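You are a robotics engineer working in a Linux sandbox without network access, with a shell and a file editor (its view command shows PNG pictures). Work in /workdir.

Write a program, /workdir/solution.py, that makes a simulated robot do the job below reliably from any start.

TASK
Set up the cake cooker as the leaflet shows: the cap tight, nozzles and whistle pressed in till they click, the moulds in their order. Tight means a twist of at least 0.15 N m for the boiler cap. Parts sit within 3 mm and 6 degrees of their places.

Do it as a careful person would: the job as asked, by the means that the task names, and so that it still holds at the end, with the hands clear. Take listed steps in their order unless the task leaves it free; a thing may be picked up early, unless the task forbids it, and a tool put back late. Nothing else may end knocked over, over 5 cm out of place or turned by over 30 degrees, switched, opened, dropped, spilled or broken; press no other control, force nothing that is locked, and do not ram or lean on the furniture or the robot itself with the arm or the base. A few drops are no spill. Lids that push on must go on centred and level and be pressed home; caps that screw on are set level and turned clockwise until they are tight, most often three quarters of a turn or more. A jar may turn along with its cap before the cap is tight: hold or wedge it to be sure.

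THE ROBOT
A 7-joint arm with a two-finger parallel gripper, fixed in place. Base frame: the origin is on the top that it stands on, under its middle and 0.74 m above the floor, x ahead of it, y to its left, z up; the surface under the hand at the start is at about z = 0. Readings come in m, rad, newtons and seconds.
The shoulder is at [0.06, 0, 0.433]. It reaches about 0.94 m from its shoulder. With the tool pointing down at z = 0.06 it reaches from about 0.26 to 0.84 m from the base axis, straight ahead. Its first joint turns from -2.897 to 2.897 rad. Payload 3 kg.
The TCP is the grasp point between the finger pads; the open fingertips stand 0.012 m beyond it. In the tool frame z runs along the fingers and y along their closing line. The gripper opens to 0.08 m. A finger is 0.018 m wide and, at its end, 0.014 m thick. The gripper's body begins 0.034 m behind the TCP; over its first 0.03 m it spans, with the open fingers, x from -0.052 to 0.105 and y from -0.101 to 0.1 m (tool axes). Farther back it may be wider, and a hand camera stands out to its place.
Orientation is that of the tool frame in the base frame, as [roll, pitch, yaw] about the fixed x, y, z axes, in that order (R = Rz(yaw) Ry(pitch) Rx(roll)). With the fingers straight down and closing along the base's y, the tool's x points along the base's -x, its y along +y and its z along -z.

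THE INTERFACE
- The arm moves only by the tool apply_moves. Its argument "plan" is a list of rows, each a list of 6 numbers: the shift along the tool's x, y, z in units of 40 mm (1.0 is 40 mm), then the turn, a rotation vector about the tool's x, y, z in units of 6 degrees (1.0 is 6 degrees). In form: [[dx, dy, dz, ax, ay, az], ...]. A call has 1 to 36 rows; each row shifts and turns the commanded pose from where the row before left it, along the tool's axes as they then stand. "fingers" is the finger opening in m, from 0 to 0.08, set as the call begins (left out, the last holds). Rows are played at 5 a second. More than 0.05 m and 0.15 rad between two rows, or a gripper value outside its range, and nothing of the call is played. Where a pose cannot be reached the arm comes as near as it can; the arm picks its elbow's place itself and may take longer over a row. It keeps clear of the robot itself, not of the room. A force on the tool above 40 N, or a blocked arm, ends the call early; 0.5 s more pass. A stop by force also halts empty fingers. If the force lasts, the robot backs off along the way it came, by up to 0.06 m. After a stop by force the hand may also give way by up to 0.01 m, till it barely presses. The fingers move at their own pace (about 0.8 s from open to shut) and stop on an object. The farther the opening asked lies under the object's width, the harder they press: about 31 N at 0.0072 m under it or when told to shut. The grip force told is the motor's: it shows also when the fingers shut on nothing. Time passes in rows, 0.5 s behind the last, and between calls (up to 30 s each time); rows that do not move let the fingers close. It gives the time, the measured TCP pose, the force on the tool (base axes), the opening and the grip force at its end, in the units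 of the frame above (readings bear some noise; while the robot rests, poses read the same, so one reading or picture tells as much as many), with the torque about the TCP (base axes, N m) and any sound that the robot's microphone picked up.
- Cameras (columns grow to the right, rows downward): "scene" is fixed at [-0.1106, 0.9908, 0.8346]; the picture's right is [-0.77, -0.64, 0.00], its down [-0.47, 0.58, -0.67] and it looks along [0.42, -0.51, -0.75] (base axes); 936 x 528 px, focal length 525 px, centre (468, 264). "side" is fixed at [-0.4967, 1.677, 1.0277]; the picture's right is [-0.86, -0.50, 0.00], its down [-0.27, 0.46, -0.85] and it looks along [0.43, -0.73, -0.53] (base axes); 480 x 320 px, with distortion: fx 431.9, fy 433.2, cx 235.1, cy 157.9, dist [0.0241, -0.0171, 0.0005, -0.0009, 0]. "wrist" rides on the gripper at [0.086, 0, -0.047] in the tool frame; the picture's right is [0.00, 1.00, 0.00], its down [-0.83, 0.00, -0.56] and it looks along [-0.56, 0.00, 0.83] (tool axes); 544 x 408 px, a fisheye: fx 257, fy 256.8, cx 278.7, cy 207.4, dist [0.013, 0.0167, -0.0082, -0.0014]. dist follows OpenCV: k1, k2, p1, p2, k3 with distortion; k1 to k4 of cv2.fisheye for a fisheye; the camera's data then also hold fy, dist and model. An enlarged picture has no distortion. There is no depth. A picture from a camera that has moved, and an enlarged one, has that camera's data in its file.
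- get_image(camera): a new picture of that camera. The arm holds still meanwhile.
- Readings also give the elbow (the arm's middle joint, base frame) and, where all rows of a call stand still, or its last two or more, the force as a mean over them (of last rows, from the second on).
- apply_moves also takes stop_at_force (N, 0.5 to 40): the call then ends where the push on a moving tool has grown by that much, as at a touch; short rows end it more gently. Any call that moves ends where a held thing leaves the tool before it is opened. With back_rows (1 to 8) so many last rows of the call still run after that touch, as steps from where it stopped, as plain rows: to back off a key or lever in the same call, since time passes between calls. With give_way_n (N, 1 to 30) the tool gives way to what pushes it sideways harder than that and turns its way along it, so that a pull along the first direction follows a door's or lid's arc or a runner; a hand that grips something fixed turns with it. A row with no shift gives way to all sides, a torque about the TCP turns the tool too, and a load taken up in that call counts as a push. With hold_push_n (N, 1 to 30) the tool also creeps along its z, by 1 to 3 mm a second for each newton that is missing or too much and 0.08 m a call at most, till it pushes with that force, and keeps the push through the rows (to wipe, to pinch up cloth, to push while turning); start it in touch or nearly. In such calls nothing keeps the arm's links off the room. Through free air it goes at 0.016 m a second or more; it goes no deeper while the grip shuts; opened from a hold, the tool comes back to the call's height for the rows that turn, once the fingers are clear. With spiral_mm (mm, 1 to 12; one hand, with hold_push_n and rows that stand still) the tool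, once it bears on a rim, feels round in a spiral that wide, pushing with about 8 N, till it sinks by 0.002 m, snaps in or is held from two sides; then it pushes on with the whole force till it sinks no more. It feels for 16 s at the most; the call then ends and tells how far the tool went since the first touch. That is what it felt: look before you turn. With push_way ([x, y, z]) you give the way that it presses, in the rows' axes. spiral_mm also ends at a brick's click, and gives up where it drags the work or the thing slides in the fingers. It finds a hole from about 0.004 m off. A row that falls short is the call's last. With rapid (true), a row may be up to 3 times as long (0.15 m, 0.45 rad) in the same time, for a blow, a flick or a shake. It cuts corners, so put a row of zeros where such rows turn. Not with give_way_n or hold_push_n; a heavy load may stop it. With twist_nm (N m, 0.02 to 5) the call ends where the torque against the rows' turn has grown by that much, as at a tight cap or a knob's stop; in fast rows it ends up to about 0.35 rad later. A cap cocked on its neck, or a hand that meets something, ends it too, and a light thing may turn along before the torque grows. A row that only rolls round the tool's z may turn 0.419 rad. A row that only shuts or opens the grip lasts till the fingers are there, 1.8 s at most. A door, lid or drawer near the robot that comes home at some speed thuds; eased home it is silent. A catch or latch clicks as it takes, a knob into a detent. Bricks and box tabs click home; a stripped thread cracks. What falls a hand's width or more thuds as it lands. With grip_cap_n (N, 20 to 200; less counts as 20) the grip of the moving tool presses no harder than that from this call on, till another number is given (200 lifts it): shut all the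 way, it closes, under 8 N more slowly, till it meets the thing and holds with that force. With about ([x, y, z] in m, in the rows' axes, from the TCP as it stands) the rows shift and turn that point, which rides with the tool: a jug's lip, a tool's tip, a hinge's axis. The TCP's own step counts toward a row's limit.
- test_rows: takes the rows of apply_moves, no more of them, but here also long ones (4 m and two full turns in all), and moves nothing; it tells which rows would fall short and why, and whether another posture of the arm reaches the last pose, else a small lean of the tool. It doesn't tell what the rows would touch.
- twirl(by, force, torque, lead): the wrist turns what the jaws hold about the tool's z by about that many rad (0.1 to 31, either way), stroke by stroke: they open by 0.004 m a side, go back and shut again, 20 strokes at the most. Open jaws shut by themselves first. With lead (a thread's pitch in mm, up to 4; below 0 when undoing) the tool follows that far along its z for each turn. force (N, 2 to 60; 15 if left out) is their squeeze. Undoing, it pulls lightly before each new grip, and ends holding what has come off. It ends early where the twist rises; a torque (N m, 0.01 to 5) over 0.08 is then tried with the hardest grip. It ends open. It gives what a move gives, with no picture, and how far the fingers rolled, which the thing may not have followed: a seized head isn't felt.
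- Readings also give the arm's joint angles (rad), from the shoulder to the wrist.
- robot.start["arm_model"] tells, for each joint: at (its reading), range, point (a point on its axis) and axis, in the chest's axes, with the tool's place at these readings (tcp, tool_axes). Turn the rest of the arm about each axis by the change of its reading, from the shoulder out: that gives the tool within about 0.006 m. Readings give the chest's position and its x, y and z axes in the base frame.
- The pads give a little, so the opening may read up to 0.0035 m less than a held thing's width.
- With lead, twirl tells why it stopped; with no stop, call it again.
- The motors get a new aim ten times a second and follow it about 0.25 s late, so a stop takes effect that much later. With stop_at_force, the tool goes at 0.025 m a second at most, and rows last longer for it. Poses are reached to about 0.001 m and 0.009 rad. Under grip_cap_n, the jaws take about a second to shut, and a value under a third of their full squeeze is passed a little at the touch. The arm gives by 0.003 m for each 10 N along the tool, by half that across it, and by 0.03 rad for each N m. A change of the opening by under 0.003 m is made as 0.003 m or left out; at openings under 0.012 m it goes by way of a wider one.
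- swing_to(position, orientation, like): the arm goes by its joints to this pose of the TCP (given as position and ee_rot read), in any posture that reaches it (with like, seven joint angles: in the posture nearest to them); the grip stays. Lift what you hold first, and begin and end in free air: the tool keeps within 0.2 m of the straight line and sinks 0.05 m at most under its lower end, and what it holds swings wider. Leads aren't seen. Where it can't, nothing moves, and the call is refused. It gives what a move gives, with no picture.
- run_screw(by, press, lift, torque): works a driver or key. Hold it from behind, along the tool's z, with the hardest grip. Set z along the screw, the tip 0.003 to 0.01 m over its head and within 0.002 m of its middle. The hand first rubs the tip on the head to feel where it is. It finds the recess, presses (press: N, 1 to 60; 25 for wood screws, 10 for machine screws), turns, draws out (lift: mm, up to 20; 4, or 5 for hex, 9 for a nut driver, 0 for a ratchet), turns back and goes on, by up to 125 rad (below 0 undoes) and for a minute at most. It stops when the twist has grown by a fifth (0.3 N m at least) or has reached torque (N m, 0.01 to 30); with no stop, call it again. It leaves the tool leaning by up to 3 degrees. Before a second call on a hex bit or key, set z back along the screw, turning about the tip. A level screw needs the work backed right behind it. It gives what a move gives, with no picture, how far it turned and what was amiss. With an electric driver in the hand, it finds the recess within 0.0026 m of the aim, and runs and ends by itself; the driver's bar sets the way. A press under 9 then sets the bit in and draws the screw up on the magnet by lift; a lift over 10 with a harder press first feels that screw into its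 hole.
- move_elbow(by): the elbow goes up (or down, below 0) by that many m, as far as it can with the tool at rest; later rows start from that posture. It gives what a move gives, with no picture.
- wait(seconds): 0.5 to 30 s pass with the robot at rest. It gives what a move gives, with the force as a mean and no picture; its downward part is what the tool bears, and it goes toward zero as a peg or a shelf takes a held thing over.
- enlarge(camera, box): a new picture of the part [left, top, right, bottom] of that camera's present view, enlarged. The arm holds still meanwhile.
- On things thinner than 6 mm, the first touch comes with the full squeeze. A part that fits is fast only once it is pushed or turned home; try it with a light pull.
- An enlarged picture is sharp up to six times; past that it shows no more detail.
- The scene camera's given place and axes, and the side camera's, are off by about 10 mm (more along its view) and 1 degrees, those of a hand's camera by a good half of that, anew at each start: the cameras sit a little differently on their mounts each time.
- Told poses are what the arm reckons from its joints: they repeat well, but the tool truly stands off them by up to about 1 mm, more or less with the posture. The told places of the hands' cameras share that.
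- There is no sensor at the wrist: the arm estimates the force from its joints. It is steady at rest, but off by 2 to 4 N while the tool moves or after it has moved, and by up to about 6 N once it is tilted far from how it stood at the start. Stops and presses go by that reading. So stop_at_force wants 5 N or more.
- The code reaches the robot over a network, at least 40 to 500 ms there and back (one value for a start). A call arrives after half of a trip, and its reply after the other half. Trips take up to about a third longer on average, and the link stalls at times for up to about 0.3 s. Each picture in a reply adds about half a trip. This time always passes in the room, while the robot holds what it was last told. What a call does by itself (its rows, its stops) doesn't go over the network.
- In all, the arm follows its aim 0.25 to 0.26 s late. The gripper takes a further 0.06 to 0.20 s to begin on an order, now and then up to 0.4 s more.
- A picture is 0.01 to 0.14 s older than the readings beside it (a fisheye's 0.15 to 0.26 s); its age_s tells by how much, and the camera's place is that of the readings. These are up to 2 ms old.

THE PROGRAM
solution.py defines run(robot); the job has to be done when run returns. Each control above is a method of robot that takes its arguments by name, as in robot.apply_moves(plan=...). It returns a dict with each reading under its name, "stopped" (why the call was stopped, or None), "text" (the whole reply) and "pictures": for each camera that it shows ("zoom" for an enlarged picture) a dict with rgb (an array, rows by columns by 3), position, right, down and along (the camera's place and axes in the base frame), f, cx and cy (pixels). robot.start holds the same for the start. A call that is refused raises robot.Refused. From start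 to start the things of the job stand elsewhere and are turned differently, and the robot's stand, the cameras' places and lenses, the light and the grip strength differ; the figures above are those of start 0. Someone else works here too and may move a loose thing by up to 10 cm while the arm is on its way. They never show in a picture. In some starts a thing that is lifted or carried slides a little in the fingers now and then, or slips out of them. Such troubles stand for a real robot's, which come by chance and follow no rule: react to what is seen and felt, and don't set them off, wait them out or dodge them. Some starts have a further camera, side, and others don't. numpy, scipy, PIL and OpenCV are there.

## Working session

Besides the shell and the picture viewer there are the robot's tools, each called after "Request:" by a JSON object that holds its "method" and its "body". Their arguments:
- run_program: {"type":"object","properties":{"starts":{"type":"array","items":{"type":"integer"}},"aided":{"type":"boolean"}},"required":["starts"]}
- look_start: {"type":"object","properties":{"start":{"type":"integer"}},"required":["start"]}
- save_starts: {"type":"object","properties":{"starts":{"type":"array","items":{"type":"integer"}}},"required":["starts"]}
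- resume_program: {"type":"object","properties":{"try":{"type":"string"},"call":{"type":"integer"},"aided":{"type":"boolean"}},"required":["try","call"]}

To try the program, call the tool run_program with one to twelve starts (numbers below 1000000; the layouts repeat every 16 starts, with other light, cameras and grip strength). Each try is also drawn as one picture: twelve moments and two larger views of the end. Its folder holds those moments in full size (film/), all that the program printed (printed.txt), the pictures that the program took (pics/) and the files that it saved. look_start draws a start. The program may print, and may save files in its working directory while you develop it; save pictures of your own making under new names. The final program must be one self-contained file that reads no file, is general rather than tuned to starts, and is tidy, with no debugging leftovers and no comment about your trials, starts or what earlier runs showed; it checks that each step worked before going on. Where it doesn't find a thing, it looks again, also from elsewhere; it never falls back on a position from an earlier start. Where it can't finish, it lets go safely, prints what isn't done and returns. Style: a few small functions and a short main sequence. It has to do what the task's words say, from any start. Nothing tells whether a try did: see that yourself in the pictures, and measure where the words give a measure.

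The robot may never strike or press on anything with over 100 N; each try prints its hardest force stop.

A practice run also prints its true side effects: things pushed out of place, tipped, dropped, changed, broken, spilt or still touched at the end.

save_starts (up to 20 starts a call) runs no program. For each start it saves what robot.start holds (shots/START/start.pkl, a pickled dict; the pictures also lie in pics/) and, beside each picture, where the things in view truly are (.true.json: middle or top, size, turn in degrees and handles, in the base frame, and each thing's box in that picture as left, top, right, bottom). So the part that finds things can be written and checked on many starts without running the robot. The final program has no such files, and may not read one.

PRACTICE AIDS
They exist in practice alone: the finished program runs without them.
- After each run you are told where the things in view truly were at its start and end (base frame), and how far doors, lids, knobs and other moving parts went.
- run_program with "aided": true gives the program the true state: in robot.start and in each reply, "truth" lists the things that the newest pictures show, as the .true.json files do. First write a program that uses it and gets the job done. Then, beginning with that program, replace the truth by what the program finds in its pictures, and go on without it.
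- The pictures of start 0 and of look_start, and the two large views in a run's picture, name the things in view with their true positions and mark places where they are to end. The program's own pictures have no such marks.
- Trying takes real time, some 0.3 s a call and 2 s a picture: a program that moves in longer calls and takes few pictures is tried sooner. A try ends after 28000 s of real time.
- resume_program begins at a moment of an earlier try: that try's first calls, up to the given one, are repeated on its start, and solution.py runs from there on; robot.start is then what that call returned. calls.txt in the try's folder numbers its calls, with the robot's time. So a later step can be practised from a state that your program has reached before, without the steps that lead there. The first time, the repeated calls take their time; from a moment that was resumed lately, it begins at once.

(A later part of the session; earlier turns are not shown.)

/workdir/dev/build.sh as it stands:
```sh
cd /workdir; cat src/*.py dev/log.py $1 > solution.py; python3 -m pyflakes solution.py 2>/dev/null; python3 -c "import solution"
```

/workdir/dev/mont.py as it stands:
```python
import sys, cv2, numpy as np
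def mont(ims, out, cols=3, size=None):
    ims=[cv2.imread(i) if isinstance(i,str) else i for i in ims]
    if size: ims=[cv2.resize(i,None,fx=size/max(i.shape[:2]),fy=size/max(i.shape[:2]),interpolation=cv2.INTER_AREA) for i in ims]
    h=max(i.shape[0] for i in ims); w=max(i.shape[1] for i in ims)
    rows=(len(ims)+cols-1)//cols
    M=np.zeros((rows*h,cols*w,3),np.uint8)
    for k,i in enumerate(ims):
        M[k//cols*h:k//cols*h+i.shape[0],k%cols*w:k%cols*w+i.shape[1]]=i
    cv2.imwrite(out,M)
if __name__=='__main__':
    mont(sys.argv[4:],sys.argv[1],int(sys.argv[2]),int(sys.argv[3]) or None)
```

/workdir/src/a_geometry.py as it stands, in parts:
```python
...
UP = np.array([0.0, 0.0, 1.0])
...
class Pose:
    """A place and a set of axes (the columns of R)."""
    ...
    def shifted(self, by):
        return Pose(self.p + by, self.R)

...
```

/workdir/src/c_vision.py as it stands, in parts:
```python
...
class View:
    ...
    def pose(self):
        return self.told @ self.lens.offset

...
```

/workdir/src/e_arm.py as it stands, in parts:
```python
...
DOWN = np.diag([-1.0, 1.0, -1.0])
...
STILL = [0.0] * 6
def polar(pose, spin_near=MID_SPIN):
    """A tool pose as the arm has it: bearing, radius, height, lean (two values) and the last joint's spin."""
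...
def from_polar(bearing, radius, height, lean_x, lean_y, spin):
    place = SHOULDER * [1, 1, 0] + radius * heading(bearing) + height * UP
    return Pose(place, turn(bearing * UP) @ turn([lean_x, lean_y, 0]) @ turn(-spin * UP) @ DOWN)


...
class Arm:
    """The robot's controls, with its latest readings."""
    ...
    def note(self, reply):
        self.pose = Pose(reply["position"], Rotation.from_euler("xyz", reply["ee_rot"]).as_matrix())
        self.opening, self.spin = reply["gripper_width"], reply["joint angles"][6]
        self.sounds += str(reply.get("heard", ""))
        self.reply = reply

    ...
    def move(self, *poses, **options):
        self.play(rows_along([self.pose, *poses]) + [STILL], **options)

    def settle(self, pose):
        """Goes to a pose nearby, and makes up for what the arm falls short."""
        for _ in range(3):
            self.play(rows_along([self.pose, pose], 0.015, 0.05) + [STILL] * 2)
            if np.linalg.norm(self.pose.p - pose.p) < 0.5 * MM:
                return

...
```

View /workdir/start0/pics/000_scene.png

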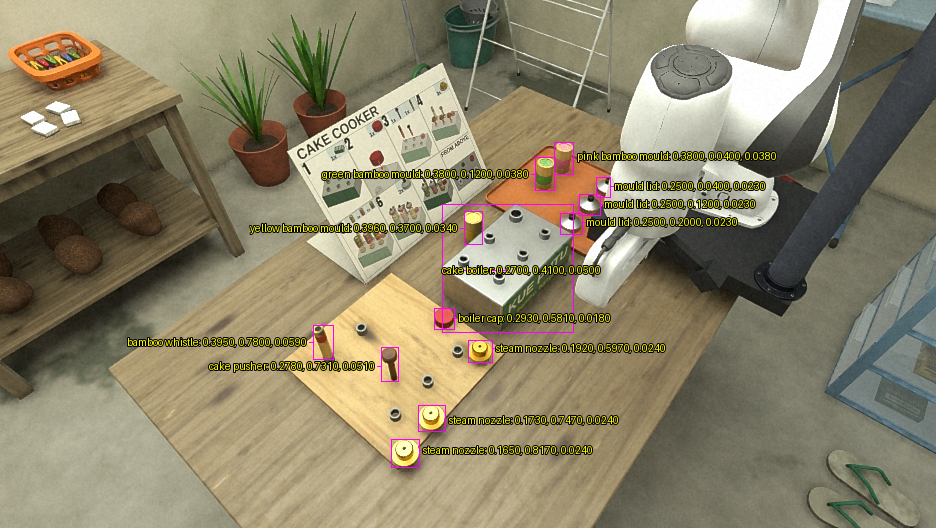

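```bash
cd /workdir && ls runs/010_start0 runs/010_start0/film | head -80; head -c 3000 runs/010_start0/calls.txt; cat dev/lib.py; grep -v '^      \. ' runs/010_start0/printed.txt | head -60
```

```text
runs/010_start0:
calls.txt
d001_stock.pkl
d002_examine.pkl
d003_examine.pkl
d004_boiler.pkl
d005_examine.pkl
d006_boiler.pkl
d007_examine.pkl
d008_boiler.pkl
d009_examine.pkl
d010_boiler.pkl
d011_examine.pkl
d012_examine.pkl
d013_examine.pkl
d014_boiler.pkl
d015_examine.pkl
d016_examine.pkl
d017_examine.pkl
d018_boiler.pkl
d019_examine.pkl
d020_examine.pkl
d021_examine.pkl
d022_boiler.pkl
d023_examine.pkl
d024_boiler.pkl
d025_examine.pkl
d026_examine.pkl
d027_examine.pkl
d028_boiler.pkl
d029_examine.pkl
d030_examine.pkl
d031_examine.pkl
d032_boiler.pkl
d033_examine.pkl
d034_examine.pkl
d035_examine.pkl
d036_boiler.pkl
d037_examine.pkl
d038_examine.pkl
d039_examine.pkl
d040_boiler.pkl
d041_examine.pkl
d042_examine.pkl
d043_examine.pkl
d044_boiler.pkl
d045_examine.pkl
d046_examine.pkl
d047_examine.pkl
d048_boiler.pkl
d049_examine.pkl
d050_boiler.pkl
d051_examine.pkl
d052_examine.pkl
d053_examine.pkl
d054_boiler.pkl
d055_examine.pkl
d056_examine.pkl
d057_examine.pkl
d058_boiler.pkl
d059_examine.pkl
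film
film.png
pics
printed.txt
solution.py

runs/010_start0/film:
00_0s.png
01_29s.png
02_56s.png
03_77s.png
04_100s.png
05_127s.png
06_168s.png
07_211s.png
08_266s.png
09_329s.png
10_406s.png
11_482s.png
1 1.2 s apply_moves
2 7.8 s swing_to
3 8.6 s apply_moves
4 8.8 s enlarge
5 10.6 s swing_to
6 11.4 s apply_moves
7 11.6 s enlarge
8 14.2 s swing_to
9 15.7 s apply_moves
10 15.9 s enlarge
11 21.6 s test_rows
12 23.6 s apply_moves
13 23.7 s enlarge
14 24.0 s test_rows
15 28.8 s apply_moves
16 29.0 s enlarge
17 29.2 s test_rows
18 33.1 s apply_moves
19 33.2 s enlarge
20 33.5 s test_rows
21 35.5 s apply_moves
22 35.6 s enlarge
23 35.9 s test_rows
24 39.2 s apply_moves
25 39.3 s enlarge
26 39.5 s test_rows
27 42.8 s apply_moves
28 42.9 s enlarge
29 43.2 s test_rows
30 46.4 s apply_moves
31 46.6 s enlarge
32 46.8 s test_rows
33 49.5 s apply_moves
34 49.6 s enlarge
35 49.9 s test_rows
36 55.5 s apply_moves
37 55.7 s enlarge
38 61.3 s test_rows
39 61.5 s test_rows
40 63.1 s apply_moves
41 66.3 s apply_moves
42 67.6 s apply_moves
43 67.7 s enlarge
44 68.9 s apply_moves
45 70.2 s apply_moves
46 71.4 s apply_moves
47 72.6 s apply_moves
48 74.4 s apply_moves
49 75.7 s apply_moves
50 76.9 s apply_moves
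51 78.5 s apply_moves
52 79.7 s apply_moves
53 81.0 s apply_moves
54 83.0 s apply_moves
55 84.1 s apply_moves
56 84.2 s enlarge
57 84.5 s enlarge
58 85.8 s apply_moves
59 87.6 s apply_moves
60 88.7 s apply_moves
61 88.8 s enlarge
62 89.1 s enlarge
63 90.5 s apply_moves
64 91.7 s apply_moves
65 92.7 s apply_moves
66 92.9 s enlarge
67 93.1 s enlarge
68 94.5 s apply_moves
69 95.7 s apply_moves
70 97.0 s apply_moves
71 98.9 s apply_moves
72 99.9 s apply_moves
73 100.0 s enlarge
74 100.3 s enlarge
75 101.7 s apply_moves
76 102.9 s apply_moves
77 104.8 s apply_moves
78 106.2 s apply_moves
79 107.4 s apply_moves
80 107.5 s enlarge
81 108.5 s test_rows
82 108.6 s test_rows
83 110.1 s apply_moves
84 114.0 s apply_moves
85 114.1 s enlarge
86 115.2 s apply_moves
87 116.5 s apply_moves
88 118.3 s apply_moves
89 119.5 s apply_moves
90 120.8 s apply_moves
91 122.2 s apply_moves
92 123.4 s apply_moves
93 124.8 s apply_moves
94 127.5 s apply_moves
95 128.5 s apply_moves
96 128.6 s enlarge
97 128.9 s enlarge
98 130.3 s apply_moves
99 131.5 s apply_moves
100 134.7 s apply_moves
101 137.4 s apply_moves
102 138.8 s apply_moves
103 140.0 s apply_moves
104 140.3 s enlarge
105 141.0 s test_rows
106 141.1 s test_rows
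107 142.7 s apply_moves
108 144.8 s apply_moves
109 146.0 s apply_moves
110 146.2 s enlarge
111 147.3 s apply_moves
112 148.6 s apply_moves
113 149.8 s apply_moves
114 151.0 s apply_moves
115 152.8 s apply_moves
116 154.1 s apply_moves
117 155.3 s apply_moves
118 156.5 s apply_moves
119 158.2 s apply_moves
120 159.6 s apply_moves
121 161.3 s apply_moves
122 163.9 s apply_moves
123 165.1 s apply_moves
124 165.2 s enlarge
125 165.5 s enlarge
126 166.9 s apply_moves
127 168.1 s apply_moves
128 169.4 s apply_moves
129 172.6 s apply_moves
130 174.2 s apply_moves
131 175.6 s apply_moves
132 175.7 s enlarge
133 176.3 s test_rows
134 176.4 s test_rows
135 177.6 s apply_moves
136 180.9 s apply_moves
137 182.3 s apply_moves
138 182.4 s enlarge
139 183.6 s apply_moves
140 184.8 s appimport glob, pickle, json, sys, time, os
sys.path.insert(0,'/workdir/dev')
exec(''.join(open(f).read() for f in sorted(glob.glob('/workdir/src/*.py'))))
from mont import mont
NAMES={'boiler cap':'cap','cake pusher':'pusher','bamboo whistle':'whistle','steam nozzle':'nozzle','mould lid':'lid','green bamboo mould':'green mould','pink bamboo mould':'pink mould','yellow bamboo mould':'yellow mould'}
RIGS={'cake boiler':('boiler',BOILER),'nozzle board':('board',BOARD),'mould tray':('tray',TRAY),'cake cooker leaflet':('leaflet',LEAFLET)}
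def true_things(lists):
    seen={}
    for l in lists:
        for t in l or []: seen[(t['name'],tuple(np.round(t['centre'],2)))]=t
    out=[]
    for t in seen.values():
        c=np.array(t['centre']); Rz=turn(UP*np.radians(t['yaw']))
        if t['name'] in RIGS:
            k,sh=RIGS[t['name']]; p=c*[1,1,0]
            if k=='leaflet': p=p-Rz[:,1]*0.0965
            th=Thing(k,sh,Pose(p,Rz))
        elif t['name'] in NAMES:
            k=NAMES[t['name']]; th=Thing(k,SHAPES[k],Pose(c-SHAPES[k].middle,np.eye(3)))
        else: continue
        th.true_tilt=t['tilt']; out.append(th)
    return out
def draw(view,things,scale=1.0,others=True,col=(255,0,0)):
    im=cv2.resize(view.picture['rgb'][:,:,::-1],None,fx=scale,fy=scale,interpolation=cv2.INTER_CUBIC)
    for t in things:
        p,_=t.outline(view.eye); p=p[view.shows(p,[o for o in things if o is not t] if others else ())]
        for u in (view.project(p)+0.5)*scale-0.5: cv2.circle(im,(int(u[0]*16),int(u[1]*16)),12,col,-1,cv2.LINE_AA,4)
    return im
def load_survey(f):
    D=pickle.load(open(f,'rb')); lens=Lens(); views=[View(v['zoom'],lens,0.08) for v in D['views']]; lens.balance(views)
    s=int(f.split('start')[1].split('/')[0])%16
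    tr=[D['start'].get('truth')]+[v['truth'] for v in D['views']]+[json.load(open(g))['things'] for g in glob.glob(f'/workdir/shots/{s}/pics/*.true.json')]
    return D,views,true_things(tr)
def load_cal(f):
    D,views,T=load_survey(f); p,R,fs=pickle.load(open('/workdir/dev/cal.pkl','rb'))[f]; views[0].lens.offset=Pose(p,R)
    return D,views,T,[Thing(k,FURNISHINGS[k],Pose(p,R)) for k,p,R in fs]
def unflat(f):
    k,p,R,extra=f
    sh=Group(BOILER.members+[Thing(a,SHAPES[a],Pose(b,c)) for a,b,c in extra],BOILER.paint) if k=='boiler' else FURNISHINGS.get(k) or SHAPES[k]
    return Thing(k,sh,Pose(p,R))
def load_dump(f):
    d=pickle.load(open(f,'rb')); lens=Lens(); lens.offset=Pose(*d['lens'][:2]); lens.gains=d['lens'][2]
    d['views']=[View(p,lens,o) for p,o in d['views']]
    for k in ('things','screens'): d[k]=[unflat(t) for t in d[k]]
    for k in ('before','after'): d[k]=d[k] and unflat(d[k])
    d['tool']=Pose(*d['tool'])
    return d
def log(*a): pass
def save(*a): pass
   boiler [0.2728 0.4126 0.    ] -90.0 0.53
   leaflet [0.4848 0.4035 0.    ] -89.4 0.55
   board [ 0.3133  0.7036 -0.    ] -90.1 0.46
   tray [0.3108 0.1179 0.    ] 89.8 0.65
   lens [ 3.4  3.3 -7.8] [ 0.04 -0.3  -0.17] [0.271  0.4104 0.    ]
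   have green mould [0.3811 0.1202 0.0385] 0 0.85
   have whistle [0.3962 0.7811 0.0587] 0 0.84
   have pusher [0.2785 0.7316 0.0506] 0 0.84
   have lid [0.2509 0.1197 0.0229] 0 0.82
   have yellow mould [0.3967 0.3703 0.0343] 0 0.8
   have lid [0.2507 0.1998 0.0226] 0 0.79
   have lid [0.2505 0.0396 0.0217] 0 0.76
   have nozzle [0.1726 0.7478 0.0223] 0 0.75
   have pink mould [0.3811 0.04   0.0385] 0 0.72
   have cap [0.2939 0.5816 0.0195] 0 0.71
   have nozzle [0.1644 0.8182 0.0224] 0 0.7
   have nozzle [0.1922 0.5966 0.0243] 0 0.67
   STEP cap cpu 12
   plan cap 0.33 [ 1.19  0.63  0.03 -0.03  0.35 -0.09] [ 0.91  0.42  0.11 -0.27  0.22 -0.89] best 0.33
   examine cap [-0.3  -1.35  2.25] tilt 0.0 0.0 belief 0.83
   examine cap [ 0.22  0.8  -1.16] tilt 0.2 1.2 belief 0.8
   boiler [-0.66  0.4   0.97] 0.46
   lowered [-0.4 -0.7  4.5]
   examine cap [ 0.25  0.09 -1.47] tilt 0.4 1.2 belief 0.74
   boiler [-0.23 -0.54 -2.19] 0.34
   lowered [ 0.3  0.5 11. ]
   examine cap [ 0.03 -0.23  0.65] tilt 0.1 1.9 belief 0.81
   boiler [ 0.29 -1.68  1.98] 0.51
   lowered [ 0.2 -0.3  4. ]
   examine cap [ 0.24  0.06 -0.91] tilt 0.3 1.4 belief 0.67
   boiler [ 0.4  -2.97  0.07] 0.53
   lowered [ 0.2 -0.4  3.5]
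   examine cap [-0.   -1.5   6.38] tilt 0.0 1.3 belief 0.84
   NOT IN PLACE
   STEP whistle cpu 14
   plan whistle 1.15 [ 1.16  0.85  0.1  -0.04 -0.52  0.07] [ 1.08  0.55  0.17  0.01 -0.52 -0.02] best 1.15
   examine whistle [-0.58 -1.46  0.33] tilt 0.0 0.0 belief 0.82
   examine whistle [ 0.04 -0.07  0.35] tilt 0.4 0.7 belief 0.8
   boiler [-0.61 -1.59 -0.4 ] 0.57
   lowered [0.  0.5 1.4]
   pressed [0.  0.6 0.1] snap
   examine whistle [0.24 0.74 0.06] tilt 0.0 0.2 belief 0.89
   STEP pusher cpu 15
   plan pusher 0.07 [ 1.28  0.76  0.09 -0.   -0.17  0.  ] [ 1.01  0.48  0.16  0.02 -0.17 -0.1 ] best 0.07
   examine pusher [-0.22 -0.93  1.04] tilt 0.0 0.0 belief 0.85
   examine pusher [0.08 0.14 0.42] tilt 0.5 1.0 belief 0.66
   boiler [-0.05  0.41  0.72] 0.63
   lowered [ 0.1  0.3 -0.1]
   examine pusher [ 0.27 -0.3  -0.58] tilt 0.0 0.1 belief 0.76
   STEP nozzle cpu 16
   plan nozzle 0.05 [ 1.35  0.61  0.04 -0.17  0.04 -1.33] [ 1.21  0.51  0.12 -0.17  0.05 -1.29] best 0.05
   examine nozzle [0.02 0.85 0.29] tilt 0.0 0.0 belief 0.91
   examine nozzle [0.52 0.3  0.19] tilt 0.4 0.1 belief 0.79
   boiler [ 0.49  1.11 -0.16] 0.43
   lowered [-0.2  0.5 10.6]
   examine nozzle [0.15 0.2  0.3 ] tilt 0.1 0.9 belief 0.81
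   boiler [-0.17 -0.16 -0.08] 0.43
   lowered [0.2 0.2 9.6]
   pressed [0.2 0.2 0.1] snap
   examine nozzle [ 0.55 -0.41  0.64] tilt 0.0 0.3 belief 0.9
```

```bash
cd /workdir && mkdir -p probes && cat > probes/cap1.py <<'EOF'

def show(tag, r):
    print(tag, {k: v for k, v in r.items() if k not in ('pictures', 'truth', 'text', 'elbow', 'chest position', 'chest axes')})

def truth(robot):
    r = robot.get_image(camera='scene')
    for t in r['truth']:
        if t['name'] in ('boiler cap', 'cake boiler'): print('   TRUE', t['name'], t['centre'], t['yaw'], t['tilt'])
    return {t['name']: t for t in r['truth']}

def run(robot):
    arm = Arm(robot)
    show('start', robot.start)
    T = truth(robot)
    c = np.array(T['boiler cap']['centre']) if 'boiler cap' in T else None
    b = polar(Pose(c, DOWN))
    tool = from_polar(b[0], b[1], 0.093 + 0.003 + 0.012, 0, 0, -0.785)
    arm.move(tool.shifted(0.04 * UP))
    arm.settle(tool.shifted(0.02 * UP))
    arm.settle(tool)
    for i in range(5):
        r = robot.twirl(by=2.0, force=20, torque=0.2, lead=3)
        show('twirl', r); print(r['text'])
        arm.note(r)
        truth(robot)
    arm.move(arm.pose.shifted(0.1 * UP))
    truth(robot)
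EOF
sh dev/build.sh probes/cap1.py
```

```text
(no output)
```

Request:
{"method": "resume_program", "body": {"try": "010_start0", "call": 79, "aided": true}}

```text
start 0: the program ran to its end; ended at 212 s after 19 calls; force stops 0; side effects: none; picture: runs/011_start0/film.png
truly, at the start (base frame, m): cake boiler middle [0.27, 0.41, 0.05], turned -90.0 degrees; green bamboo mould middle [0.38, 0.12, 0.038], turned -90.0 degrees; mould lid middle [0.25, 0.2, 0.023], turned -90.0 degrees; pink bamboo mould middle [0.38, 0.04, 0.038], turned -90.0 degrees; mould lid middle [0.25, 0.12, 0.023], turned -90.0 degrees; yellow bamboo mould middle [0.396, 0.37, 0.034], turned -117.0 degrees; mould lid middle [0.25, 0.04, 0.023], turned -90.0 degrees; cake pusher middle [0.278, 0.731, 0.051], turned -140.0 degrees; steam nozzle middle [0.165, 0.817, 0.024], turned 36.0 degrees; steam nozzle middle [0.173, 0.747, 0.024], turned -97.0 degrees; steam nozzle middle [0.192, 0.597, 0.024], turned -73.0 degrees; boiler cap middle [0.293, 0.581, 0.018], turned 7.0 degrees; bamboo whistle middle [0.395, 0.78, 0.059], turned -90.0 degrees
truly, at the end (base frame, m): cake boiler middle [0.27, 0.404, 0.05], turned -92.0 degrees; green bamboo mould middle [0.38, 0.12, 0.038], turned -90.0 degrees; mould lid middle [0.25, 0.2, 0.023], turned -90.0 degrees; pink bamboo mould middle [0.38, 0.04, 0.038], turned -90.0 degrees; mould lid middle [0.25, 0.12, 0.023], turned -90.0 degrees; yellow bamboo mould middle [0.396, 0.37, 0.034], turned -117.0 degrees; mould lid middle [0.25, 0.04, 0.023], turned -90.0 degrees; cake pusher middle [0.278, 0.731, 0.051], turned -140.0 degrees; steam nozzle middle [0.165, 0.817, 0.024], turned 36.0 degrees; steam nozzle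 middle [0.173, 0.747, 0.024], turned -97.0 degrees; steam nozzle middle [0.192, 0.597, 0.024], turned -73.0 degrees; boiler cap middle [0.312, 0.323, 0.097], turned 180.0 degrees; bamboo whistle middle [0.395, 0.78, 0.059], turned -90.0 degrees; mould tray middle [0.31, 0.12, 0.007], turned -90.0 degrees; cake cooker leaflet middle [0.577, 0.404, 0.133], turned -90.0 degrees; nozzle board middle [0.31, 0.7, 0.013], turned -90.0 degrees
[-3.136, 0.004, 1.995]
wrist_force: [-0.2, 0.0, 0.6]
mean force: [-0.16, 0.13, 0.56]
torque: [0.31, 0.04, -0.14]
gripper_width: 0.0554
grip_force: 0.1
joint angles: [1.347, 0.466, -0.279, 2.569, 0.771, 0.18, 1.48]
elbow: [0.129, 0.202, 0.6799]
chest position: [0.0001, -0.0001, 0.4329]
chest axes: [[1.0, 0.0, 0.0], [0.0, 1.0, 0.0], [0.0, 0.0, 1.0]]
fingers rolled: 2.007
strokes: 2
   TRUE cake boiler [0.27, 0.405, 0.05] -92.0 0
   TRUE boiler cap [0.312, 0.323, 0.099] 52.0 0
twirl {'stopped': None, 't': 186.2, 'position': [0.3118, 0.3235, 0.1031], 'ee_rot': [-3.134, 0.0, 2.101], 'wrist_force': [-0.1, -0.5, 0.4], 'mean force': [-0.15, -0.52, 0.45], 'torque': [0.29, -0.1, -0.19], 'gripper_width': 0.0564, 'grip_force': 0.2, 'joint angles': [1.286, 0.461, -0.232, 2.576, 0.712, 0.161, 1.412], 'fingers rolled': 2.007, 'strokes': 3}
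t: 186.2
position: [0.3118, 0.3235, 0.1031]
ee_rot: [-3.134, 0.0, 2.101]
wrist_force: [-0.1, -0.5, 0.4]
mean force: [-0.15, -0.52, 0.45]
torque: [0.29, -0.1, -0.19]
gripper_width: 0.0564
grip_force: 0.2
joint angles: [1.286, 0.461, -0.232, 2.576, 0.712, 0.161, 1.412]
elbow: [0.1382, 0.1992, 0.68]
chest position: [0.0001, -0.0001, 0.4329]
chest axes: [[1.0, 0.0, 0.0], [0.0, 1.0, 0.0], [0.0, 0.0, 1.0]]
fingers rolled: 2.007
strokes: 3
   TRUE cake boiler [0.27, 0.405, 0.05] -92.0 0
   TRUE boiler cap [0.312, 0.323, 0.098] -64.0 0
twirl {'stopped': None, 't': 209.4, 'position': [0.3119, 0.3228, 0.102], 'ee_rot': [-3.138, -0.002, 2.21], 'wrist_force': [-1.0, -0.3, 0.3], 'mean force': [-0.99, -0.37, 0.26], 'torque': [0.12, -0.02, -0.03], 'gripper_width': 0.0554, 'grip_force': 0.1, 'joint angles': [1.23, 0.457, -0.187, 2.583, 0.656, 0.14, 1.342], 'fingers rolled': 2.007, 'strokes': 3}
t: 209.4
position: [0.3119, 0.3228, 0.102]
ee_rot: [-3.138, -0.002, 2.21]
wrist_force: [-1.0, -0.3, 0.3]
mean force: [-0.99, -0.37, 0.26]
torque: [0.12, -0.02, -0.03]
gripper_width: 0.0554
grip_force: 0.1
joint angles: [1.23, 0.457, -0.187, 2.583, 0.656, 0.14, 1.342]
elbow: [0.1449, 0.1949, 0.681]
chest position: [0.0001, -0.0001, 0.4329]
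chest axes: [[1.0, 0.0, 0.0], [0.0, 1.0, 0.0], [0.0, 0.0, 1.0]]
fingers rolled: 2.007
strokes: 3
   TRUE cake boiler [0.27, 0.404, 0.05] -92.0 0
   TRUE boiler cap [0.312, 0.323, 0.097] 180.0 0
      . t=211.0 n=4  p=[0.3117, 0.3236, 0.202] F=[-0.4, -0.5, -0.3] T=[0.13, -0.1, -0.11] w=0.0554 q=[1.6, 0.1, -0.6, 2.7, 0.2, 0.4, 1.7] 
   TRUE cake boiler [0.27, 0.404, 0.05] -92.0 0
   TRUE boiler cap [0.312, 0.323, 0.097] 180.0 0
```

```bash
cd /workdir && grep -E "^twirl|TRUE|^start|^      \." runs/011_start0/printed.txt | cut -c1-420; tail -22 runs/011_start0/calls.txt
```

```text
start {'stopped': None, 't': 107.4, 'position': [0.3125, 0.3225, 0.1742], 'ee_rot': [3.131, -0.25, -1.32], 'wrist_force': [0.4, -0.7, 0.5], 'torque': [0.22, -0.01, -0.01], 'gripper_width': 0.046, 'grip_force': 0.2, 'joint angles': [1.461, 0.246, -0.485, 2.573, -0.127, 0.531, -0.726], "joints allow a turn about the tool's z of": [3.491, -3.142], 'arm_model': {'at': [1.84551, 0.11764, -0.18134, 2.21116, 0.02915, 0.8145
   TRUE cake boiler [0.27, 0.405, 0.05] -92.0 0
   TRUE boiler cap [0.312, 0.324, 0.102] 37.0 0
      . t=108.8 n=3  p=[0.3127, 0.3248, 0.1476] F=[-0.3, -0.6, 1.2] T=[0.25, -0.04, -0.12] w=0.046 q=[1.2, 0.3, -0.2, 2.7, 0.3, 0.2, -1.0] 
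      . t=110.2 n=4  p=[0.3113, 0.3237, 0.1282] F=[0.9, -0.2, 0.9] T=[0.18, 0.2, -0.03] w=0.046 q=[1.1, 0.4, -0.2, 2.6, 0.4, 0.2, -1.0] 
      . t=111.5 n=3  p=[0.3122, 0.3242, 0.1281] F=[0.8, -0.3, 0.6] T=[0.16, 0.21, -0.07] w=0.046 q=[1.1, 0.4, -0.2, 2.6, 0.4, 0.2, -1.0] 
      . t=112.9 n=4  p=[0.3116, 0.3237, 0.1079] F=[0.1, 0.0, 1.5] T=[0.19, -0.02, -0.1] w=0.046 q=[1.1, 0.4, -0.1, 2.6, 0.4, 0.1, -1.1] 
      . t=114.1 n=3  p=[0.3128, 0.3241, 0.1082] F=[0.1, 0.3, 1.0] T=[0.12, 0.07, -0.16] w=0.046 q=[1.1, 0.4, -0.1, 2.6, 0.4, 0.1, -1.1] 
      . t=115.4 n=3  p=[0.3119, 0.3237, 0.1082] F=[0.5, 0.1, 0.5] T=[0.15, 0.12, -0.18] w=0.046 q=[1.1, 0.4, -0.1, 2.6, 0.4, 0.1, -1.1] 
twirl {'stopped': None, 't': 123.2, 'position': [0.3116, 0.3239, 0.1071], 'ee_rot': [-3.138, 0.004, 2.827], 'wrist_force': [0.0, -0.8, 0.8], 'mean force': [-0.34, -0.45, 0.87], 'torque': [0.12, 0.03, -0.1], 'gripper_width': 0.0554, 'grip_force': 0.0, 'joint angles': [1.323, 0.452, -0.264, 2.58, 0.719, 0.168, 0.688], 'fingers rolled': 2.007, 'strokes': 2}
   TRUE cake boiler [0.27, 0.405, 0.05] -92.0 0
   TRUE boiler cap [0.312, 0.324, 0.101] -78.0 0
twirl {'stopped': None, 't': 139.3, 'position': [0.3122, 0.3233, 0.1059], 'ee_rot': [-3.138, -0.002, 1.885], 'wrist_force': [-0.4, -0.3, 1.4], 'mean force': [-0.53, -0.25, 1.43], 'torque': [0.22, -0.11, -0.03], 'gripper_width': 0.0554, 'grip_force': 0.0, 'joint angles': [1.429, 0.475, -0.347, 2.559, 0.88, 0.209, 1.504], 'fingers rolled': 2.007, 'strokes': 2}
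   TRUE cake boiler [0.27, 0.405, 0.05] -92.0 0
   TRUE boiler cap [0.312, 0.324, 0.1] 167.0 0
twirl {'stopped': None, 't': 162.9, 'position': [0.3117, 0.3238, 0.1043], 'ee_rot': [-3.136, 0.004, 1.995], 'wrist_force': [-0.2, 0.0, 0.6], 'mean force': [-0.16, 0.13, 0.56], 'torque': [0.31, 0.04, -0.14], 'gripper_width': 0.0554, 'grip_force': 0.1, 'joint angles': [1.347, 0.466, -0.279, 2.569, 0.771, 0.18, 1.48], 'fingers rolled': 2.007, 'strokes': 2}
   TRUE cake boiler [0.27, 0.405, 0.05] -92.0 0
   TRUE boiler cap [0.312, 0.323, 0.099] 52.0 0
twirl {'stopped': None, 't': 186.2, 'position': [0.3118, 0.3235, 0.1031], 'ee_rot': [-3.134, 0.0, 2.101], 'wrist_force': [-0.1, -0.5, 0.4], 'mean force': [-0.15, -0.52, 0.45], 'torque': [0.29, -0.1, -0.19], 'gripper_width': 0.0564, 'grip_force': 0.2, 'joint angles': [1.286, 0.461, -0.232, 2.576, 0.712, 0.161, 1.412], 'fingers rolled': 2.007, 'strokes': 3}
   TRUE cake boiler [0.27, 0.405, 0.05] -92.0 0
   TRUE boiler cap [0.312, 0.323, 0.098] -64.0 0
twirl {'stopped': None, 't': 209.4, 'position': [0.3119, 0.3228, 0.102], 'ee_rot': [-3.138, -0.002, 2.21], 'wrist_force': [-1.0, -0.3, 0.3], 'mean force': [-0.99, -0.37, 0.26], 'torque': [0.12, -0.02, -0.03], 'gripper_width': 0.0554, 'grip_force': 0.1, 'joint angles': [1.23, 0.457, -0.187, 2.583, 0.656, 0.14, 1.342], 'fingers rolled': 2.007, 'strokes': 3}
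   TRUE cake boiler [0.27, 0.404, 0.05] -92.0 0
   TRUE boiler cap [0.312, 0.323, 0.097] 180.0 0
      . t=211.0 n=4  p=[0.3117, 0.3236, 0.202] F=[-0.4, -0.5, -0.3] T=[0.13, -0.1, -0.11] w=0.0554 q=[1.6, 0.1, -0.6, 2.7, 0.2, 0.4, 1.7] 
   TRUE cake boiler [0.27, 0.404, 0.05] -92.0 0
   TRUE boiler cap [0.312, 0.323, 0.097] 180.0 0
77 104.8 s apply_moves
78 106.2 s apply_moves
79 107.4 s apply_moves
80 107.5 s get_image
81 108.8 s apply_moves
82 110.2 s apply_moves
83 111.5 s apply_moves
84 112.9 s apply_moves
85 114.1 s apply_moves
86 115.4 s apply_moves
87 123.2 s twirl
88 123.3 s get_image
89 139.3 s twirl
90 139.4 s get_image
91 162.9 s twirl
92 163.1 s get_image
93 186.2 s twirl
94 186.3 s get_image
95 209.4 s twirl
96 209.5 s get_image
97 211.0 s apply_moves
98 211.3 s get_image
```

```bash
cd /workdir && cat > probes/cap2.py <<'EOF'

def show(tag, r):
    print(tag, {k: v for k, v in r.items() if k not in ('pictures', 'truth', 'text', 'elbow', 'chest position', 'chest axes', 'arm_model', 'mean force')})

def truth(robot):
    r = robot.get_image(camera='scene')
    for t in r['truth']:
        if t['name'] in ('boiler cap', 'cake boiler'): print('   TRUE', t['name'], t['centre'], t['yaw'], t['tilt'])
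    return {t['name']: t for t in r['truth']}

def run(robot):
    arm = Arm(robot)
    T = truth(robot)
    for i in range(5):
        r = robot.twirl(by=2.0, force=20, torque=0.2, lead=3)
        show('twirl', r)
        arm.note(r)
        truth(robot)
    arm.move(arm.pose.shifted(0.1 * UP))
    truth(robot)
EOF
sh dev/build.sh probes/cap2.py
```

```text
(no output)
```

Request:
{"method": "resume_program", "body": {"try": "011_start0", "call": 95, "aided": true}}

```text
start 0: the program ran to its end; ended at 288 s after 13 calls; force stops 0; side effects: none; picture: runs/012_start0/film.png
truly, at the start (base frame, m): cake boiler middle [0.27, 0.41, 0.05], turned -90.0 degrees; green bamboo mould middle [0.38, 0.12, 0.038], turned -90.0 degrees; mould lid middle [0.25, 0.2, 0.023], turned -90.0 degrees; pink bamboo mould middle [0.38, 0.04, 0.038], turned -90.0 degrees; mould lid middle [0.25, 0.12, 0.023], turned -90.0 degrees; yellow bamboo mould middle [0.396, 0.37, 0.034], turned -117.0 degrees; mould lid middle [0.25, 0.04, 0.023], turned -90.0 degrees; cake pusher middle [0.278, 0.731, 0.051], turned -140.0 degrees; steam nozzle middle [0.165, 0.817, 0.024], turned 36.0 degrees; steam nozzle middle [0.173, 0.747, 0.024], turned -97.0 degrees; steam nozzle middle [0.192, 0.597, 0.024], turned -73.0 degrees; boiler cap middle [0.293, 0.581, 0.018], turned 7.0 degrees; bamboo whistle middle [0.395, 0.78, 0.059], turned -90.0 degrees
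truly, at the end (base frame, m): cake boiler middle [0.27, 0.404, 0.05], turned -92.0 degrees; green bamboo mould middle [0.38, 0.12, 0.038], turned -90.0 degrees; mould lid middle [0.25, 0.2, 0.023], turned -90.0 degrees; pink bamboo mould middle [0.38, 0.04, 0.038], turned -90.0 degrees; mould lid middle [0.25, 0.12, 0.023], turned -90.0 degrees; yellow bamboo mould middle [0.396, 0.37, 0.034], turned -117.0 degrees; mould lid middle [0.25, 0.04, 0.023], turned -90.0 degrees; cake pusher middle [0.278, 0.731, 0.051], turned -140.0 degrees; steam nozzle middle [0.165, 0.817, 0.024], turned 36.0 degrees; steam nozzle middle [0.173, 0.747, 0.024], turned -97.0 degrees; steam nozzle middle [0.192, 0.597, 0.024], turned -73.0 degrees; boiler cap middle [0.311, 0.323, 0.096], turned 16.0 degrees; bamboo whistle middle [0.395, 0.78, 0.059], turned -90.0 degrees; mould tray middle [0.31, 0.12, 0.007], turned -90.0 degrees; cake cooker leaflet middle [0.577, 0.404, 0.133], turned -90.0 degrees; nozzle board middle [0.31, 0.7, 0.013], turned -90.0 degrees
, 't': 232.6, 'position': [0.3115, 0.323, 0.1006], 'ee_rot': [-3.135, -0.007, 2.326], 'wrist_force': [-0.9, -0.8, -0.2], 'torque': [0.27, -0.06, -0.05], 'gripper_width': 0.0554, 'grip_force': 0.0, 'joint angles': [1.185, 0.456, -0.152, 2.587, 0.6, 0.133, 1.265], 'fingers rolled': 2.007, 'strokes': 3}
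   TRUE cake boiler [0.27, 0.404, 0.05] -92.0 0
   TRUE boiler cap [0.311, 0.323, 0.096] 65.0 0
twirl {'stopped': 'the twist at the wrist rose to the torque asked for', 't': 247.1, 'position': [0.312, 0.3229, 0.1], 'ee_rot': [-3.14, -0.009, 2.611], 'wrist_force': [-1.5, -0.3, 0.4], 'torque': [0.25, 0.0, -0.05], 'gripper_width': 0.0554, 'grip_force': 0.0, 'joint angles': [1.107, 0.45, -0.098, 2.597, 0.497, 0.11, 1.052], 'fingers rolled': 0.559, 'strokes': 2}
   TRUE cake boiler [0.27, 0.404, 0.05] -92.0 0
   TRUE boiler cap [0.311, 0.323, 0.096] 21.0 0
twirl {'stopped': 'the twist at the wrist rose to the torque asked for', 't': 260.2, 'position': [0.3118, 0.3229, 0.0996], 'ee_rot': [-3.14, -0.009, 2.571], 'wrist_force': [-0.2, -0.8, 1.4], 'torque': [0.19, 0.02, -0.14], 'gripper_width': 0.0551, 'grip_force': 0.1, 'joint angles': [1.114, 0.454, -0.103, 2.597, 0.511, 0.11, 1.084], 'fingers rolled': 0.035, 'strokes': 2}
   TRUE cake boiler [0.27, 0.404, 0.05] -92.0 0
   TRUE boiler cap [0.311, 0.323, 0.096] 18.0 0
twirl {'stopped': 'the twist at the wrist rose to the torque asked for', 't': 273.1, 'position': [0.3119, 0.323, 0.0995], 'ee_rot': [-3.138, -0.009, 2.527], 'wrist_force': [-1.1, -1.3, 2.1], 'torque': [0.11, 0.02, -0.09], 'gripper_width': 0.0551, 'grip_force': 0.0, 'joint angles': [1.124, 0.454, -0.11, 2.594, 0.525, 0.115, 1.117], 'fingers rolled': 0.017, 'strokes': 2}
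   TRUE cake boiler [0.27, 0.404, 0.05] -92.0 0
   TRUE boiler cap [0.311, 0.323, 0.096] 16.0 0
twirl {'stopped': 'the twist at the wrist rose to the torque asked for', 't': 285.9, 'position': [0.3116, 0.3228, 0.0993], 'ee_rot': [-3.138, -0.009, 2.522], 'wrist_force': [-1.0, -1.3, 0.5], 'torque': [0.22, -0.11, -0.25], 'gripper_width': 0.0554, 'grip_force': 0.1, 'joint angles': [1.124, 0.454, -0.11, 2.595, 0.527, 0.112, 1.122], 'fingers rolled': 0.017, 'strokes': 2}
   TRUE cake boiler [0.27, 0.404, 0.05] -92.0 0
   TRUE boiler cap [0.311, 0.323, 0.096] 16.0 0
      . t=287.6 n=4  p=[0.3114, 0.3221, 0.1995] F=[-0.9, 0.1, 0.4] T=[0.1, -0.02, -0.07] w=0.0554 q=[1.4, 0.1, -0.5, 2.7, 0.2, 0.4, 1.4] 
   TRUE cake boiler [0.27, 0.404, 0.05] -92.0 0
   TRUE boiler cap [0.311, 0.323, 0.096] 16.0 0
```

```bash
cd /workdir && tail -14 runs/012_start0/calls.txt; cat > probes/cap3.py <<'EOF'

def truth(robot):
    r = robot.get_image(camera='scene')
    for t in r['truth']:
        if t['name'] in ('boiler cap', 'cake boiler'): print('   TRUE', t['name'], t['centre'], t['yaw'], t['tilt'], {k: v for k, v in t.items() if k not in ('name', 'centre', 'yaw', 'tilt', 'box', 'size')})
    return {t['name']: t for t in r['truth']}

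def run(robot):
    arm = Arm(robot)
    robot.apply_moves(plan=[[0, 0, 0, 0, 0, -3]] * 5 + [STILL])
    robot.apply_moves(plan=[STILL] * 4, fingers=0.0)
    truth(robot)
    for i in range(36):
        r = robot.apply_moves(plan=[[0, 0, 0, 0, 0, 0.25]] * 2)
        print(3 * (i + 1), 'yaw', round(np.degrees(r['ee_rot'][2]), 1), 'T', r['torque'], 'F', r['wrist_force'], r['stopped'], r.get('heard'), r['grip_force'])
        if i % 6 == 5: truth(robot)
    robot.apply_moves(plan=[STILL] * 4, fingers=0.06)
    arm.note(robot.apply_moves(plan=[STILL]))
    arm.move(arm.pose.shifted(0.1 * UP))
    truth(robot)
EOF
sh dev/build.sh probes/cap3.py
```

```text
95 209.4 s twirl
96 209.5 s get_image
97 232.6 s twirl
98 232.7 s get_image
99 247.1 s twirl
100 247.2 s get_image
101 260.2 s twirl
102 260.4 s get_image
103 273.1 s twirl
104 273.3 s get_image
105 285.9 s twirl
106 286.1 s get_image
107 287.6 s apply_moves
108 287.7 s get_image
```

Request:
{"method": "resume_program", "body": {"try": "012_start0", "call": 97, "aided": true}}

```text
start 0: the program ran to its end; ended at 279 s after 49 calls; force stops 0; side effects: none; picture: runs/013_start0/film.png
truly, at the start (base frame, m): cake boiler middle [0.27, 0.41, 0.05], turned -90.0 degrees; green bamboo mould middle [0.38, 0.12, 0.038], turned -90.0 degrees; mould lid middle [0.25, 0.2, 0.023], turned -90.0 degrees; pink bamboo mould middle [0.38, 0.04, 0.038], turned -90.0 degrees; mould lid middle [0.25, 0.12, 0.023], turned -90.0 degrees; yellow bamboo mould middle [0.396, 0.37, 0.034], turned -117.0 degrees; mould lid middle [0.25, 0.04, 0.023], turned -90.0 degrees; cake pusher middle [0.278, 0.731, 0.051], turned -140.0 degrees; steam nozzle middle [0.165, 0.817, 0.024], turned 36.0 degrees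; steam nozzle middle [0.173, 0.747, 0.024], turned -97.0 degrees; steam nozzle middle [0.192, 0.597, 0.024], turned -73.0 degrees; boiler cap middle [0.293, 0.581, 0.018], turned 7.0 degrees; bamboo whistle middle [0.395, 0.78, 0.059], turned -90.0 degrees
truly, at the end (base frame, m): cake boiler middle [0.27, 0.404, 0.05], turned -92.0 degrees; green bamboo mould middle [0.38, 0.12, 0.038], turned -90.0 degrees; mould lid middle [0.25, 0.2, 0.023], turned -90.0 degrees; pink bamboo mould middle [0.38, 0.04, 0.038], turned -90.0 degrees; mould lid middle [0.25, 0.12, 0.023], turned -90.0 degrees; yellow bamboo mould middle [0.396, 0.37, 0.034], turned -117.0 degrees; mould lid middle [0.25, 0.04, 0.023], turned -90.0 degrees; cake pusher middle [0.278, 0.731, 0.051], turned -140.0 degrees; steam nozzle middle [0.165, 0.817, 0.024], turned 36.0 degrees; steam nozzle middle [0.173, 0.747, 0.024], turned -97.0 degrees; steam nozzle middle [0.192, 0.597, 0.024], turned -73.0 degrees; boiler cap middle [0.311, 0.323, 0.096], turned 12.0 degrees; bamboo whistle middle [0.395, 0.78, 0.059], turned -90.0 degrees; mould tray middle [0.31, 0.12, 0.007], turned -90.0 degrees; cake cooker leaflet middle [0.577, 0.404, 0.133], turned -90.0 degrees; nozzle board middle [0.31, 0.7, 0.013], turned -90.0 degrees
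54, -0.05, 0.05] F [-1.3, -2.2, 1.3] None None 30.5
45 yaw 178.5 T [0.38, -0.1, 0.15] F [-1.0, -1.2, 1.2] None None 31.0
48 yaw 175.6 T [0.42, -0.04, 0.13] F [-0.6, -2.6, 1.4] None None 31.1
51 yaw 172.6 T [0.32, -0.1, 0.04] F [-0.9, -1.8, 1.1] None None 30.9
54 yaw 169.8 T [0.35, -0.14, 0.31] F [-1.1, -1.9, 0.4] None None 30.9
   TRUE cake boiler [0.27, 0.404, 0.05] -92.0 0 {'foot_top_z': [0.0, 0.099]}
   TRUE boiler cap [0.312, 0.323, 0.096] 12.0 0 {'foot_top_z': [0.087, 0.105]}
57 yaw 167.2 T [0.21, 0.03, 0.46] F [-1.4, -1.5, 0.8] None None 31.0
60 yaw 164.1 T [0.36, -0.04, 0.37] F [-1.0, -1.6, 0.6] None None 31.2
63 yaw 160.8 T [0.08, -0.09, 0.33] F [-2.1, 2.2, 1.0] None None 31.4
66 yaw 157.9 T [0.34, -0.28, 0.27] F [-2.0, -0.1, 0.6] None None 31.0
69 yaw 154.7 T [0.13, -0.24, 0.33] F [-0.7, -0.8, 1.2] None None 31.1
72 yaw 151.8 T [0.26, -0.14, 0.32] F [-1.5, -0.1, 1.1] None None 31.2
   TRUE cake boiler [0.27, 0.404, 0.05] -92.0 0 {'foot_top_z': [0.0, 0.099]}
   TRUE boiler cap [0.311, 0.323, 0.096] 12.0 0 {'foot_top_z': [0.087, 0.105]}
75 yaw 148.9 T [0.29, -0.15, 0.26] F [0.4, -0.6, 0.5] None None 30.9
78 yaw 146.1 T [0.22, -0.15, 0.24] F [-0.3, -1.3, 0.4] None None 30.9
81 yaw 142.8 T [0.19, -0.12, 0.31] F [-2.7, -0.2, 1.0] None None 30.8
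84 yaw 140.0 T [0.31, -0.08, 0.42] F [-0.9, -0.9, 1.6] None None 31.7
87 yaw 137.1 T [0.24, -0.1, 0.44] F [-0.1, -1.8, 1.5] None None 31.2
90 yaw 134.1 T [0.25, -0.01, 0.26] F [-0.2, 0.3, 1.0] None None 31.1
   TRUE cake boiler [0.27, 0.404, 0.05] -92.0 0 {'foot_top_z': [0.0, 0.099]}
   TRUE boiler cap [0.311, 0.323, 0.096] 12.0 0 {'foot_top_z': [0.087, 0.105]}
93 yaw 131.0 T [0.34, -0.18, 0.22] F [0.1, -2.5, 0.6] None None 31.4
96 yaw 127.9 T [0.22, -0.18, 0.21] F [-1.0, -1.0, 1.1] None None 31.0
99 yaw 124.8 T [0.27, -0.11, 0.31] F [-1.2, -1.6, 1.4] None None 30.6
102 yaw 121.9 T [0.19, 0.06, 0.3] F [-0.7, 0.8, 0.9] None None 31.2
105 yaw 118.9 T [0.28, 0.13, 0.35] F [-0.1, -1.3, 0.1] None None 30.5
108 yaw 115.8 T [0.21, -0.07, 0.29] F [0.0, -1.5, 0.0] None None 31.3
   TRUE cake boiler [0.27, 0.404, 0.05] -92.0 0 {'foot_top_z': [0.0, 0.099]}
   TRUE boiler cap [0.311, 0.323, 0.096] 12.0 0 {'foot_top_z': [0.087, 0.105]}
      . t=278.7 n=4  p=[0.3113, 0.3226, 0.2012] F=[0.1, -0.7, 0.7] T=[0.31, -0.01, -0.2] w=0.0598 q=[1.6, 0.1, -0.6, 2.7, 0.2, 0.4, 1.9] 
   TRUE cake boiler [0.27, 0.404, 0.05] -92.0 0 {'foot_top_z': [0.0, 0.099]}
   TRUE boiler cap [0.311, 0.323, 0.096] 12.0 0 {'foot_top_z': [0.087, 0.105]}
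```

```bash
cd /workdir && cat runs/013_start0/printed.txt | cut -c1-200
```

```text
   TRUE cake boiler [0.27, 0.404, 0.05] -92.0 0 {'foot_top_z': [0.0, 0.099]}
   TRUE boiler cap [0.312, 0.323, 0.096] 65.0 0 {'foot_top_z': [0.087, 0.105]}
3 yaw -139.9 T [0.13, -0.12, -0.17] F [-1.1, -1.0, 1.1] None None 31.3
6 yaw -142.6 T [0.23, -0.01, -0.19] F [-0.8, -0.7, 1.2] None None 30.4
9 yaw -145.7 T [0.19, -0.08, -0.16] F [-1.1, -0.8, 2.1] None None 31.1
12 yaw -148.8 T [0.21, -0.11, -0.13] F [-0.9, -0.7, 1.8] None None 30.8
15 yaw -151.5 T [0.18, -0.07, -0.06] F [-0.6, -0.7, 0.7] None None 31.6
18 yaw -154.8 T [0.21, -0.07, -0.14] F [-1.0, -0.8, 1.1] None None 30.8
   TRUE cake boiler [0.27, 0.404, 0.05] -92.0 0 {'foot_top_z': [0.0, 0.099]}
   TRUE boiler cap [0.312, 0.323, 0.096] 47.0 0 {'foot_top_z': [0.087, 0.105]}
21 yaw -157.8 T [0.14, 0.0, -0.18] F [-1.3, 0.0, 1.1] None None 31.5
24 yaw -160.9 T [0.07, 0.06, -0.1] F [-0.9, -0.1, 1.3] None None 31.0
27 yaw -163.5 T [0.16, -0.04, -0.11] F [-1.3, 0.0, 1.0] None None 31.2
30 yaw -166.8 T [0.22, -0.1, -0.03] F [-1.9, -0.2, 0.4] None None 31.4
33 yaw -169.6 T [0.23, -0.08, -0.14] F [-1.5, -0.8, 0.6] None None 30.9
36 yaw -172.6 T [0.26, -0.17, -0.07] F [-1.4, -1.5, 0.8] None None 30.9
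   TRUE cake boiler [0.27, 0.404, 0.05] -92.0 0 {'foot_top_z': [0.0, 0.099]}
   TRUE boiler cap [0.312, 0.323, 0.096] 29.0 0 {'foot_top_z': [0.087, 0.105]}
39 yaw -175.4 T [0.49, -0.02, -0.02] F [-0.9, -2.6, 1.0] None None 30.8
42 yaw -178.4 T [0.54, -0.05, 0.05] F [-1.3, -2.2, 1.3] None None 30.5
45 yaw 178.5 T [0.38, -0.1, 0.15] F [-1.0, -1.2, 1.2] None None 31.0
48 yaw 175.6 T [0.42, -0.04, 0.13] F [-0.6, -2.6, 1.4] None None 31.1
51 yaw 172.6 T [0.32, -0.1, 0.04] F [-0.9, -1.8, 1.1] None None 30.9
54 yaw 169.8 T [0.35, -0.14, 0.31] F [-1.1, -1.9, 0.4] None None 30.9
   TRUE cake boiler [0.27, 0.404, 0.05] -92.0 0 {'foot_top_z': [0.0, 0.099]}
   TRUE boiler cap [0.312, 0.323, 0.096] 12.0 0 {'foot_top_z': [0.087, 0.105]}
57 yaw 167.2 T [0.21, 0.03, 0.46] F [-1.4, -1.5, 0.8] None None 31.0
60 yaw 164.1 T [0.36, -0.04, 0.37] F [-1.0, -1.6, 0.6] None None 31.2
63 yaw 160.8 T [0.08, -0.09, 0.33] F [-2.1, 2.2, 1.0] None None 31.4
66 yaw 157.9 T [0.34, -0.28, 0.27] F [-2.0, -0.1, 0.6] None None 31.0
69 yaw 154.7 T [0.13, -0.24, 0.33] F [-0.7, -0.8, 1.2] None None 31.1
72 yaw 151.8 T [0.26, -0.14, 0.32] F [-1.5, -0.1, 1.1] None None 31.2
   TRUE cake boiler [0.27, 0.404, 0.05] -92.0 0 {'foot_top_z': [0.0, 0.099]}
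   TRUE boiler cap [0.311, 0.323, 0.096] 12.0 0 {'foot_top_z': [0.087, 0.105]}
75 yaw 148.9 T [0.29, -0.15, 0.26] F [0.4, -0.6, 0.5] None None 30.9
78 yaw 146.1 T [0.22, -0.15, 0.24] F [-0.3, -1.3, 0.4] None None 30.9
81 yaw 142.8 T [0.19, -0.12, 0.31] F [-2.7, -0.2, 1.0] None None 30.8
84 yaw 140.0 T [0.31, -0.08, 0.42] F [-0.9, -0.9, 1.6] None None 31.7
87 yaw 137.1 T [0.24, -0.1, 0.44] F [-0.1, -1.8, 1.5] None None 31.2
90 yaw 134.1 T [0.25, -0.01, 0.26] F [-0.2, 0.3, 1.0] None None 31.1
   TRUE cake boiler [0.27, 0.404, 0.05] -92.0 0 {'foot_top_z': [0.0, 0.099]}
   TRUE boiler cap [0.311, 0.323, 0.096] 12.0 0 {'foot_top_z': [0.087, 0.105]}
93 yaw 131.0 T [0.34, -0.18, 0.22] F [0.1, -2.5, 0.6] None None 31.4
96 yaw 127.9 T [0.22, -0.18, 0.21] F [-1.0, -1.0, 1.1] None None 31.0
99 yaw 124.8 T [0.27, -0.11, 0.31] F [-1.2, -1.6, 1.4] None None 30.6
102 yaw 121.9 T [0.19, 0.06, 0.3] F [-0.7, 0.8, 0.9] None None 31.2
105 yaw 118.9 T [0.28, 0.13, 0.35] F [-0.1, -1.3, 0.1] None None 30.5
108 yaw 115.8 T [0.21, -0.07, 0.29] F [0.0, -1.5, 0.0] None None 31.3
   TRUE cake boiler [0.27, 0.404, 0.05] -92.0 0 {'foot_top_z': [0.0, 0.099]}
   TRUE boiler cap [0.311, 0.323, 0.096] 12.0 0 {'foot_top_z': [0.087, 0.105]}
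      . t=278.7 n=4  p=[0.3113, 0.3226, 0.2012] F=[0.1, -0.7, 0.7] T=[0.31, -0.01, -0.2] w=0.0598 q=[1.6, 0.1, -0.6, 2.7, 0.2, 0.4, 1.9] 
   TRUE cake boiler [0.27, 0.404, 0.05] -92.0 0 {'foot_top_z': [0.0, 0.099]}
   TRUE boiler cap [0.311, 0.323, 0.096] 12.0 0 {'foot_top_z': [0.087, 0.105]}
```

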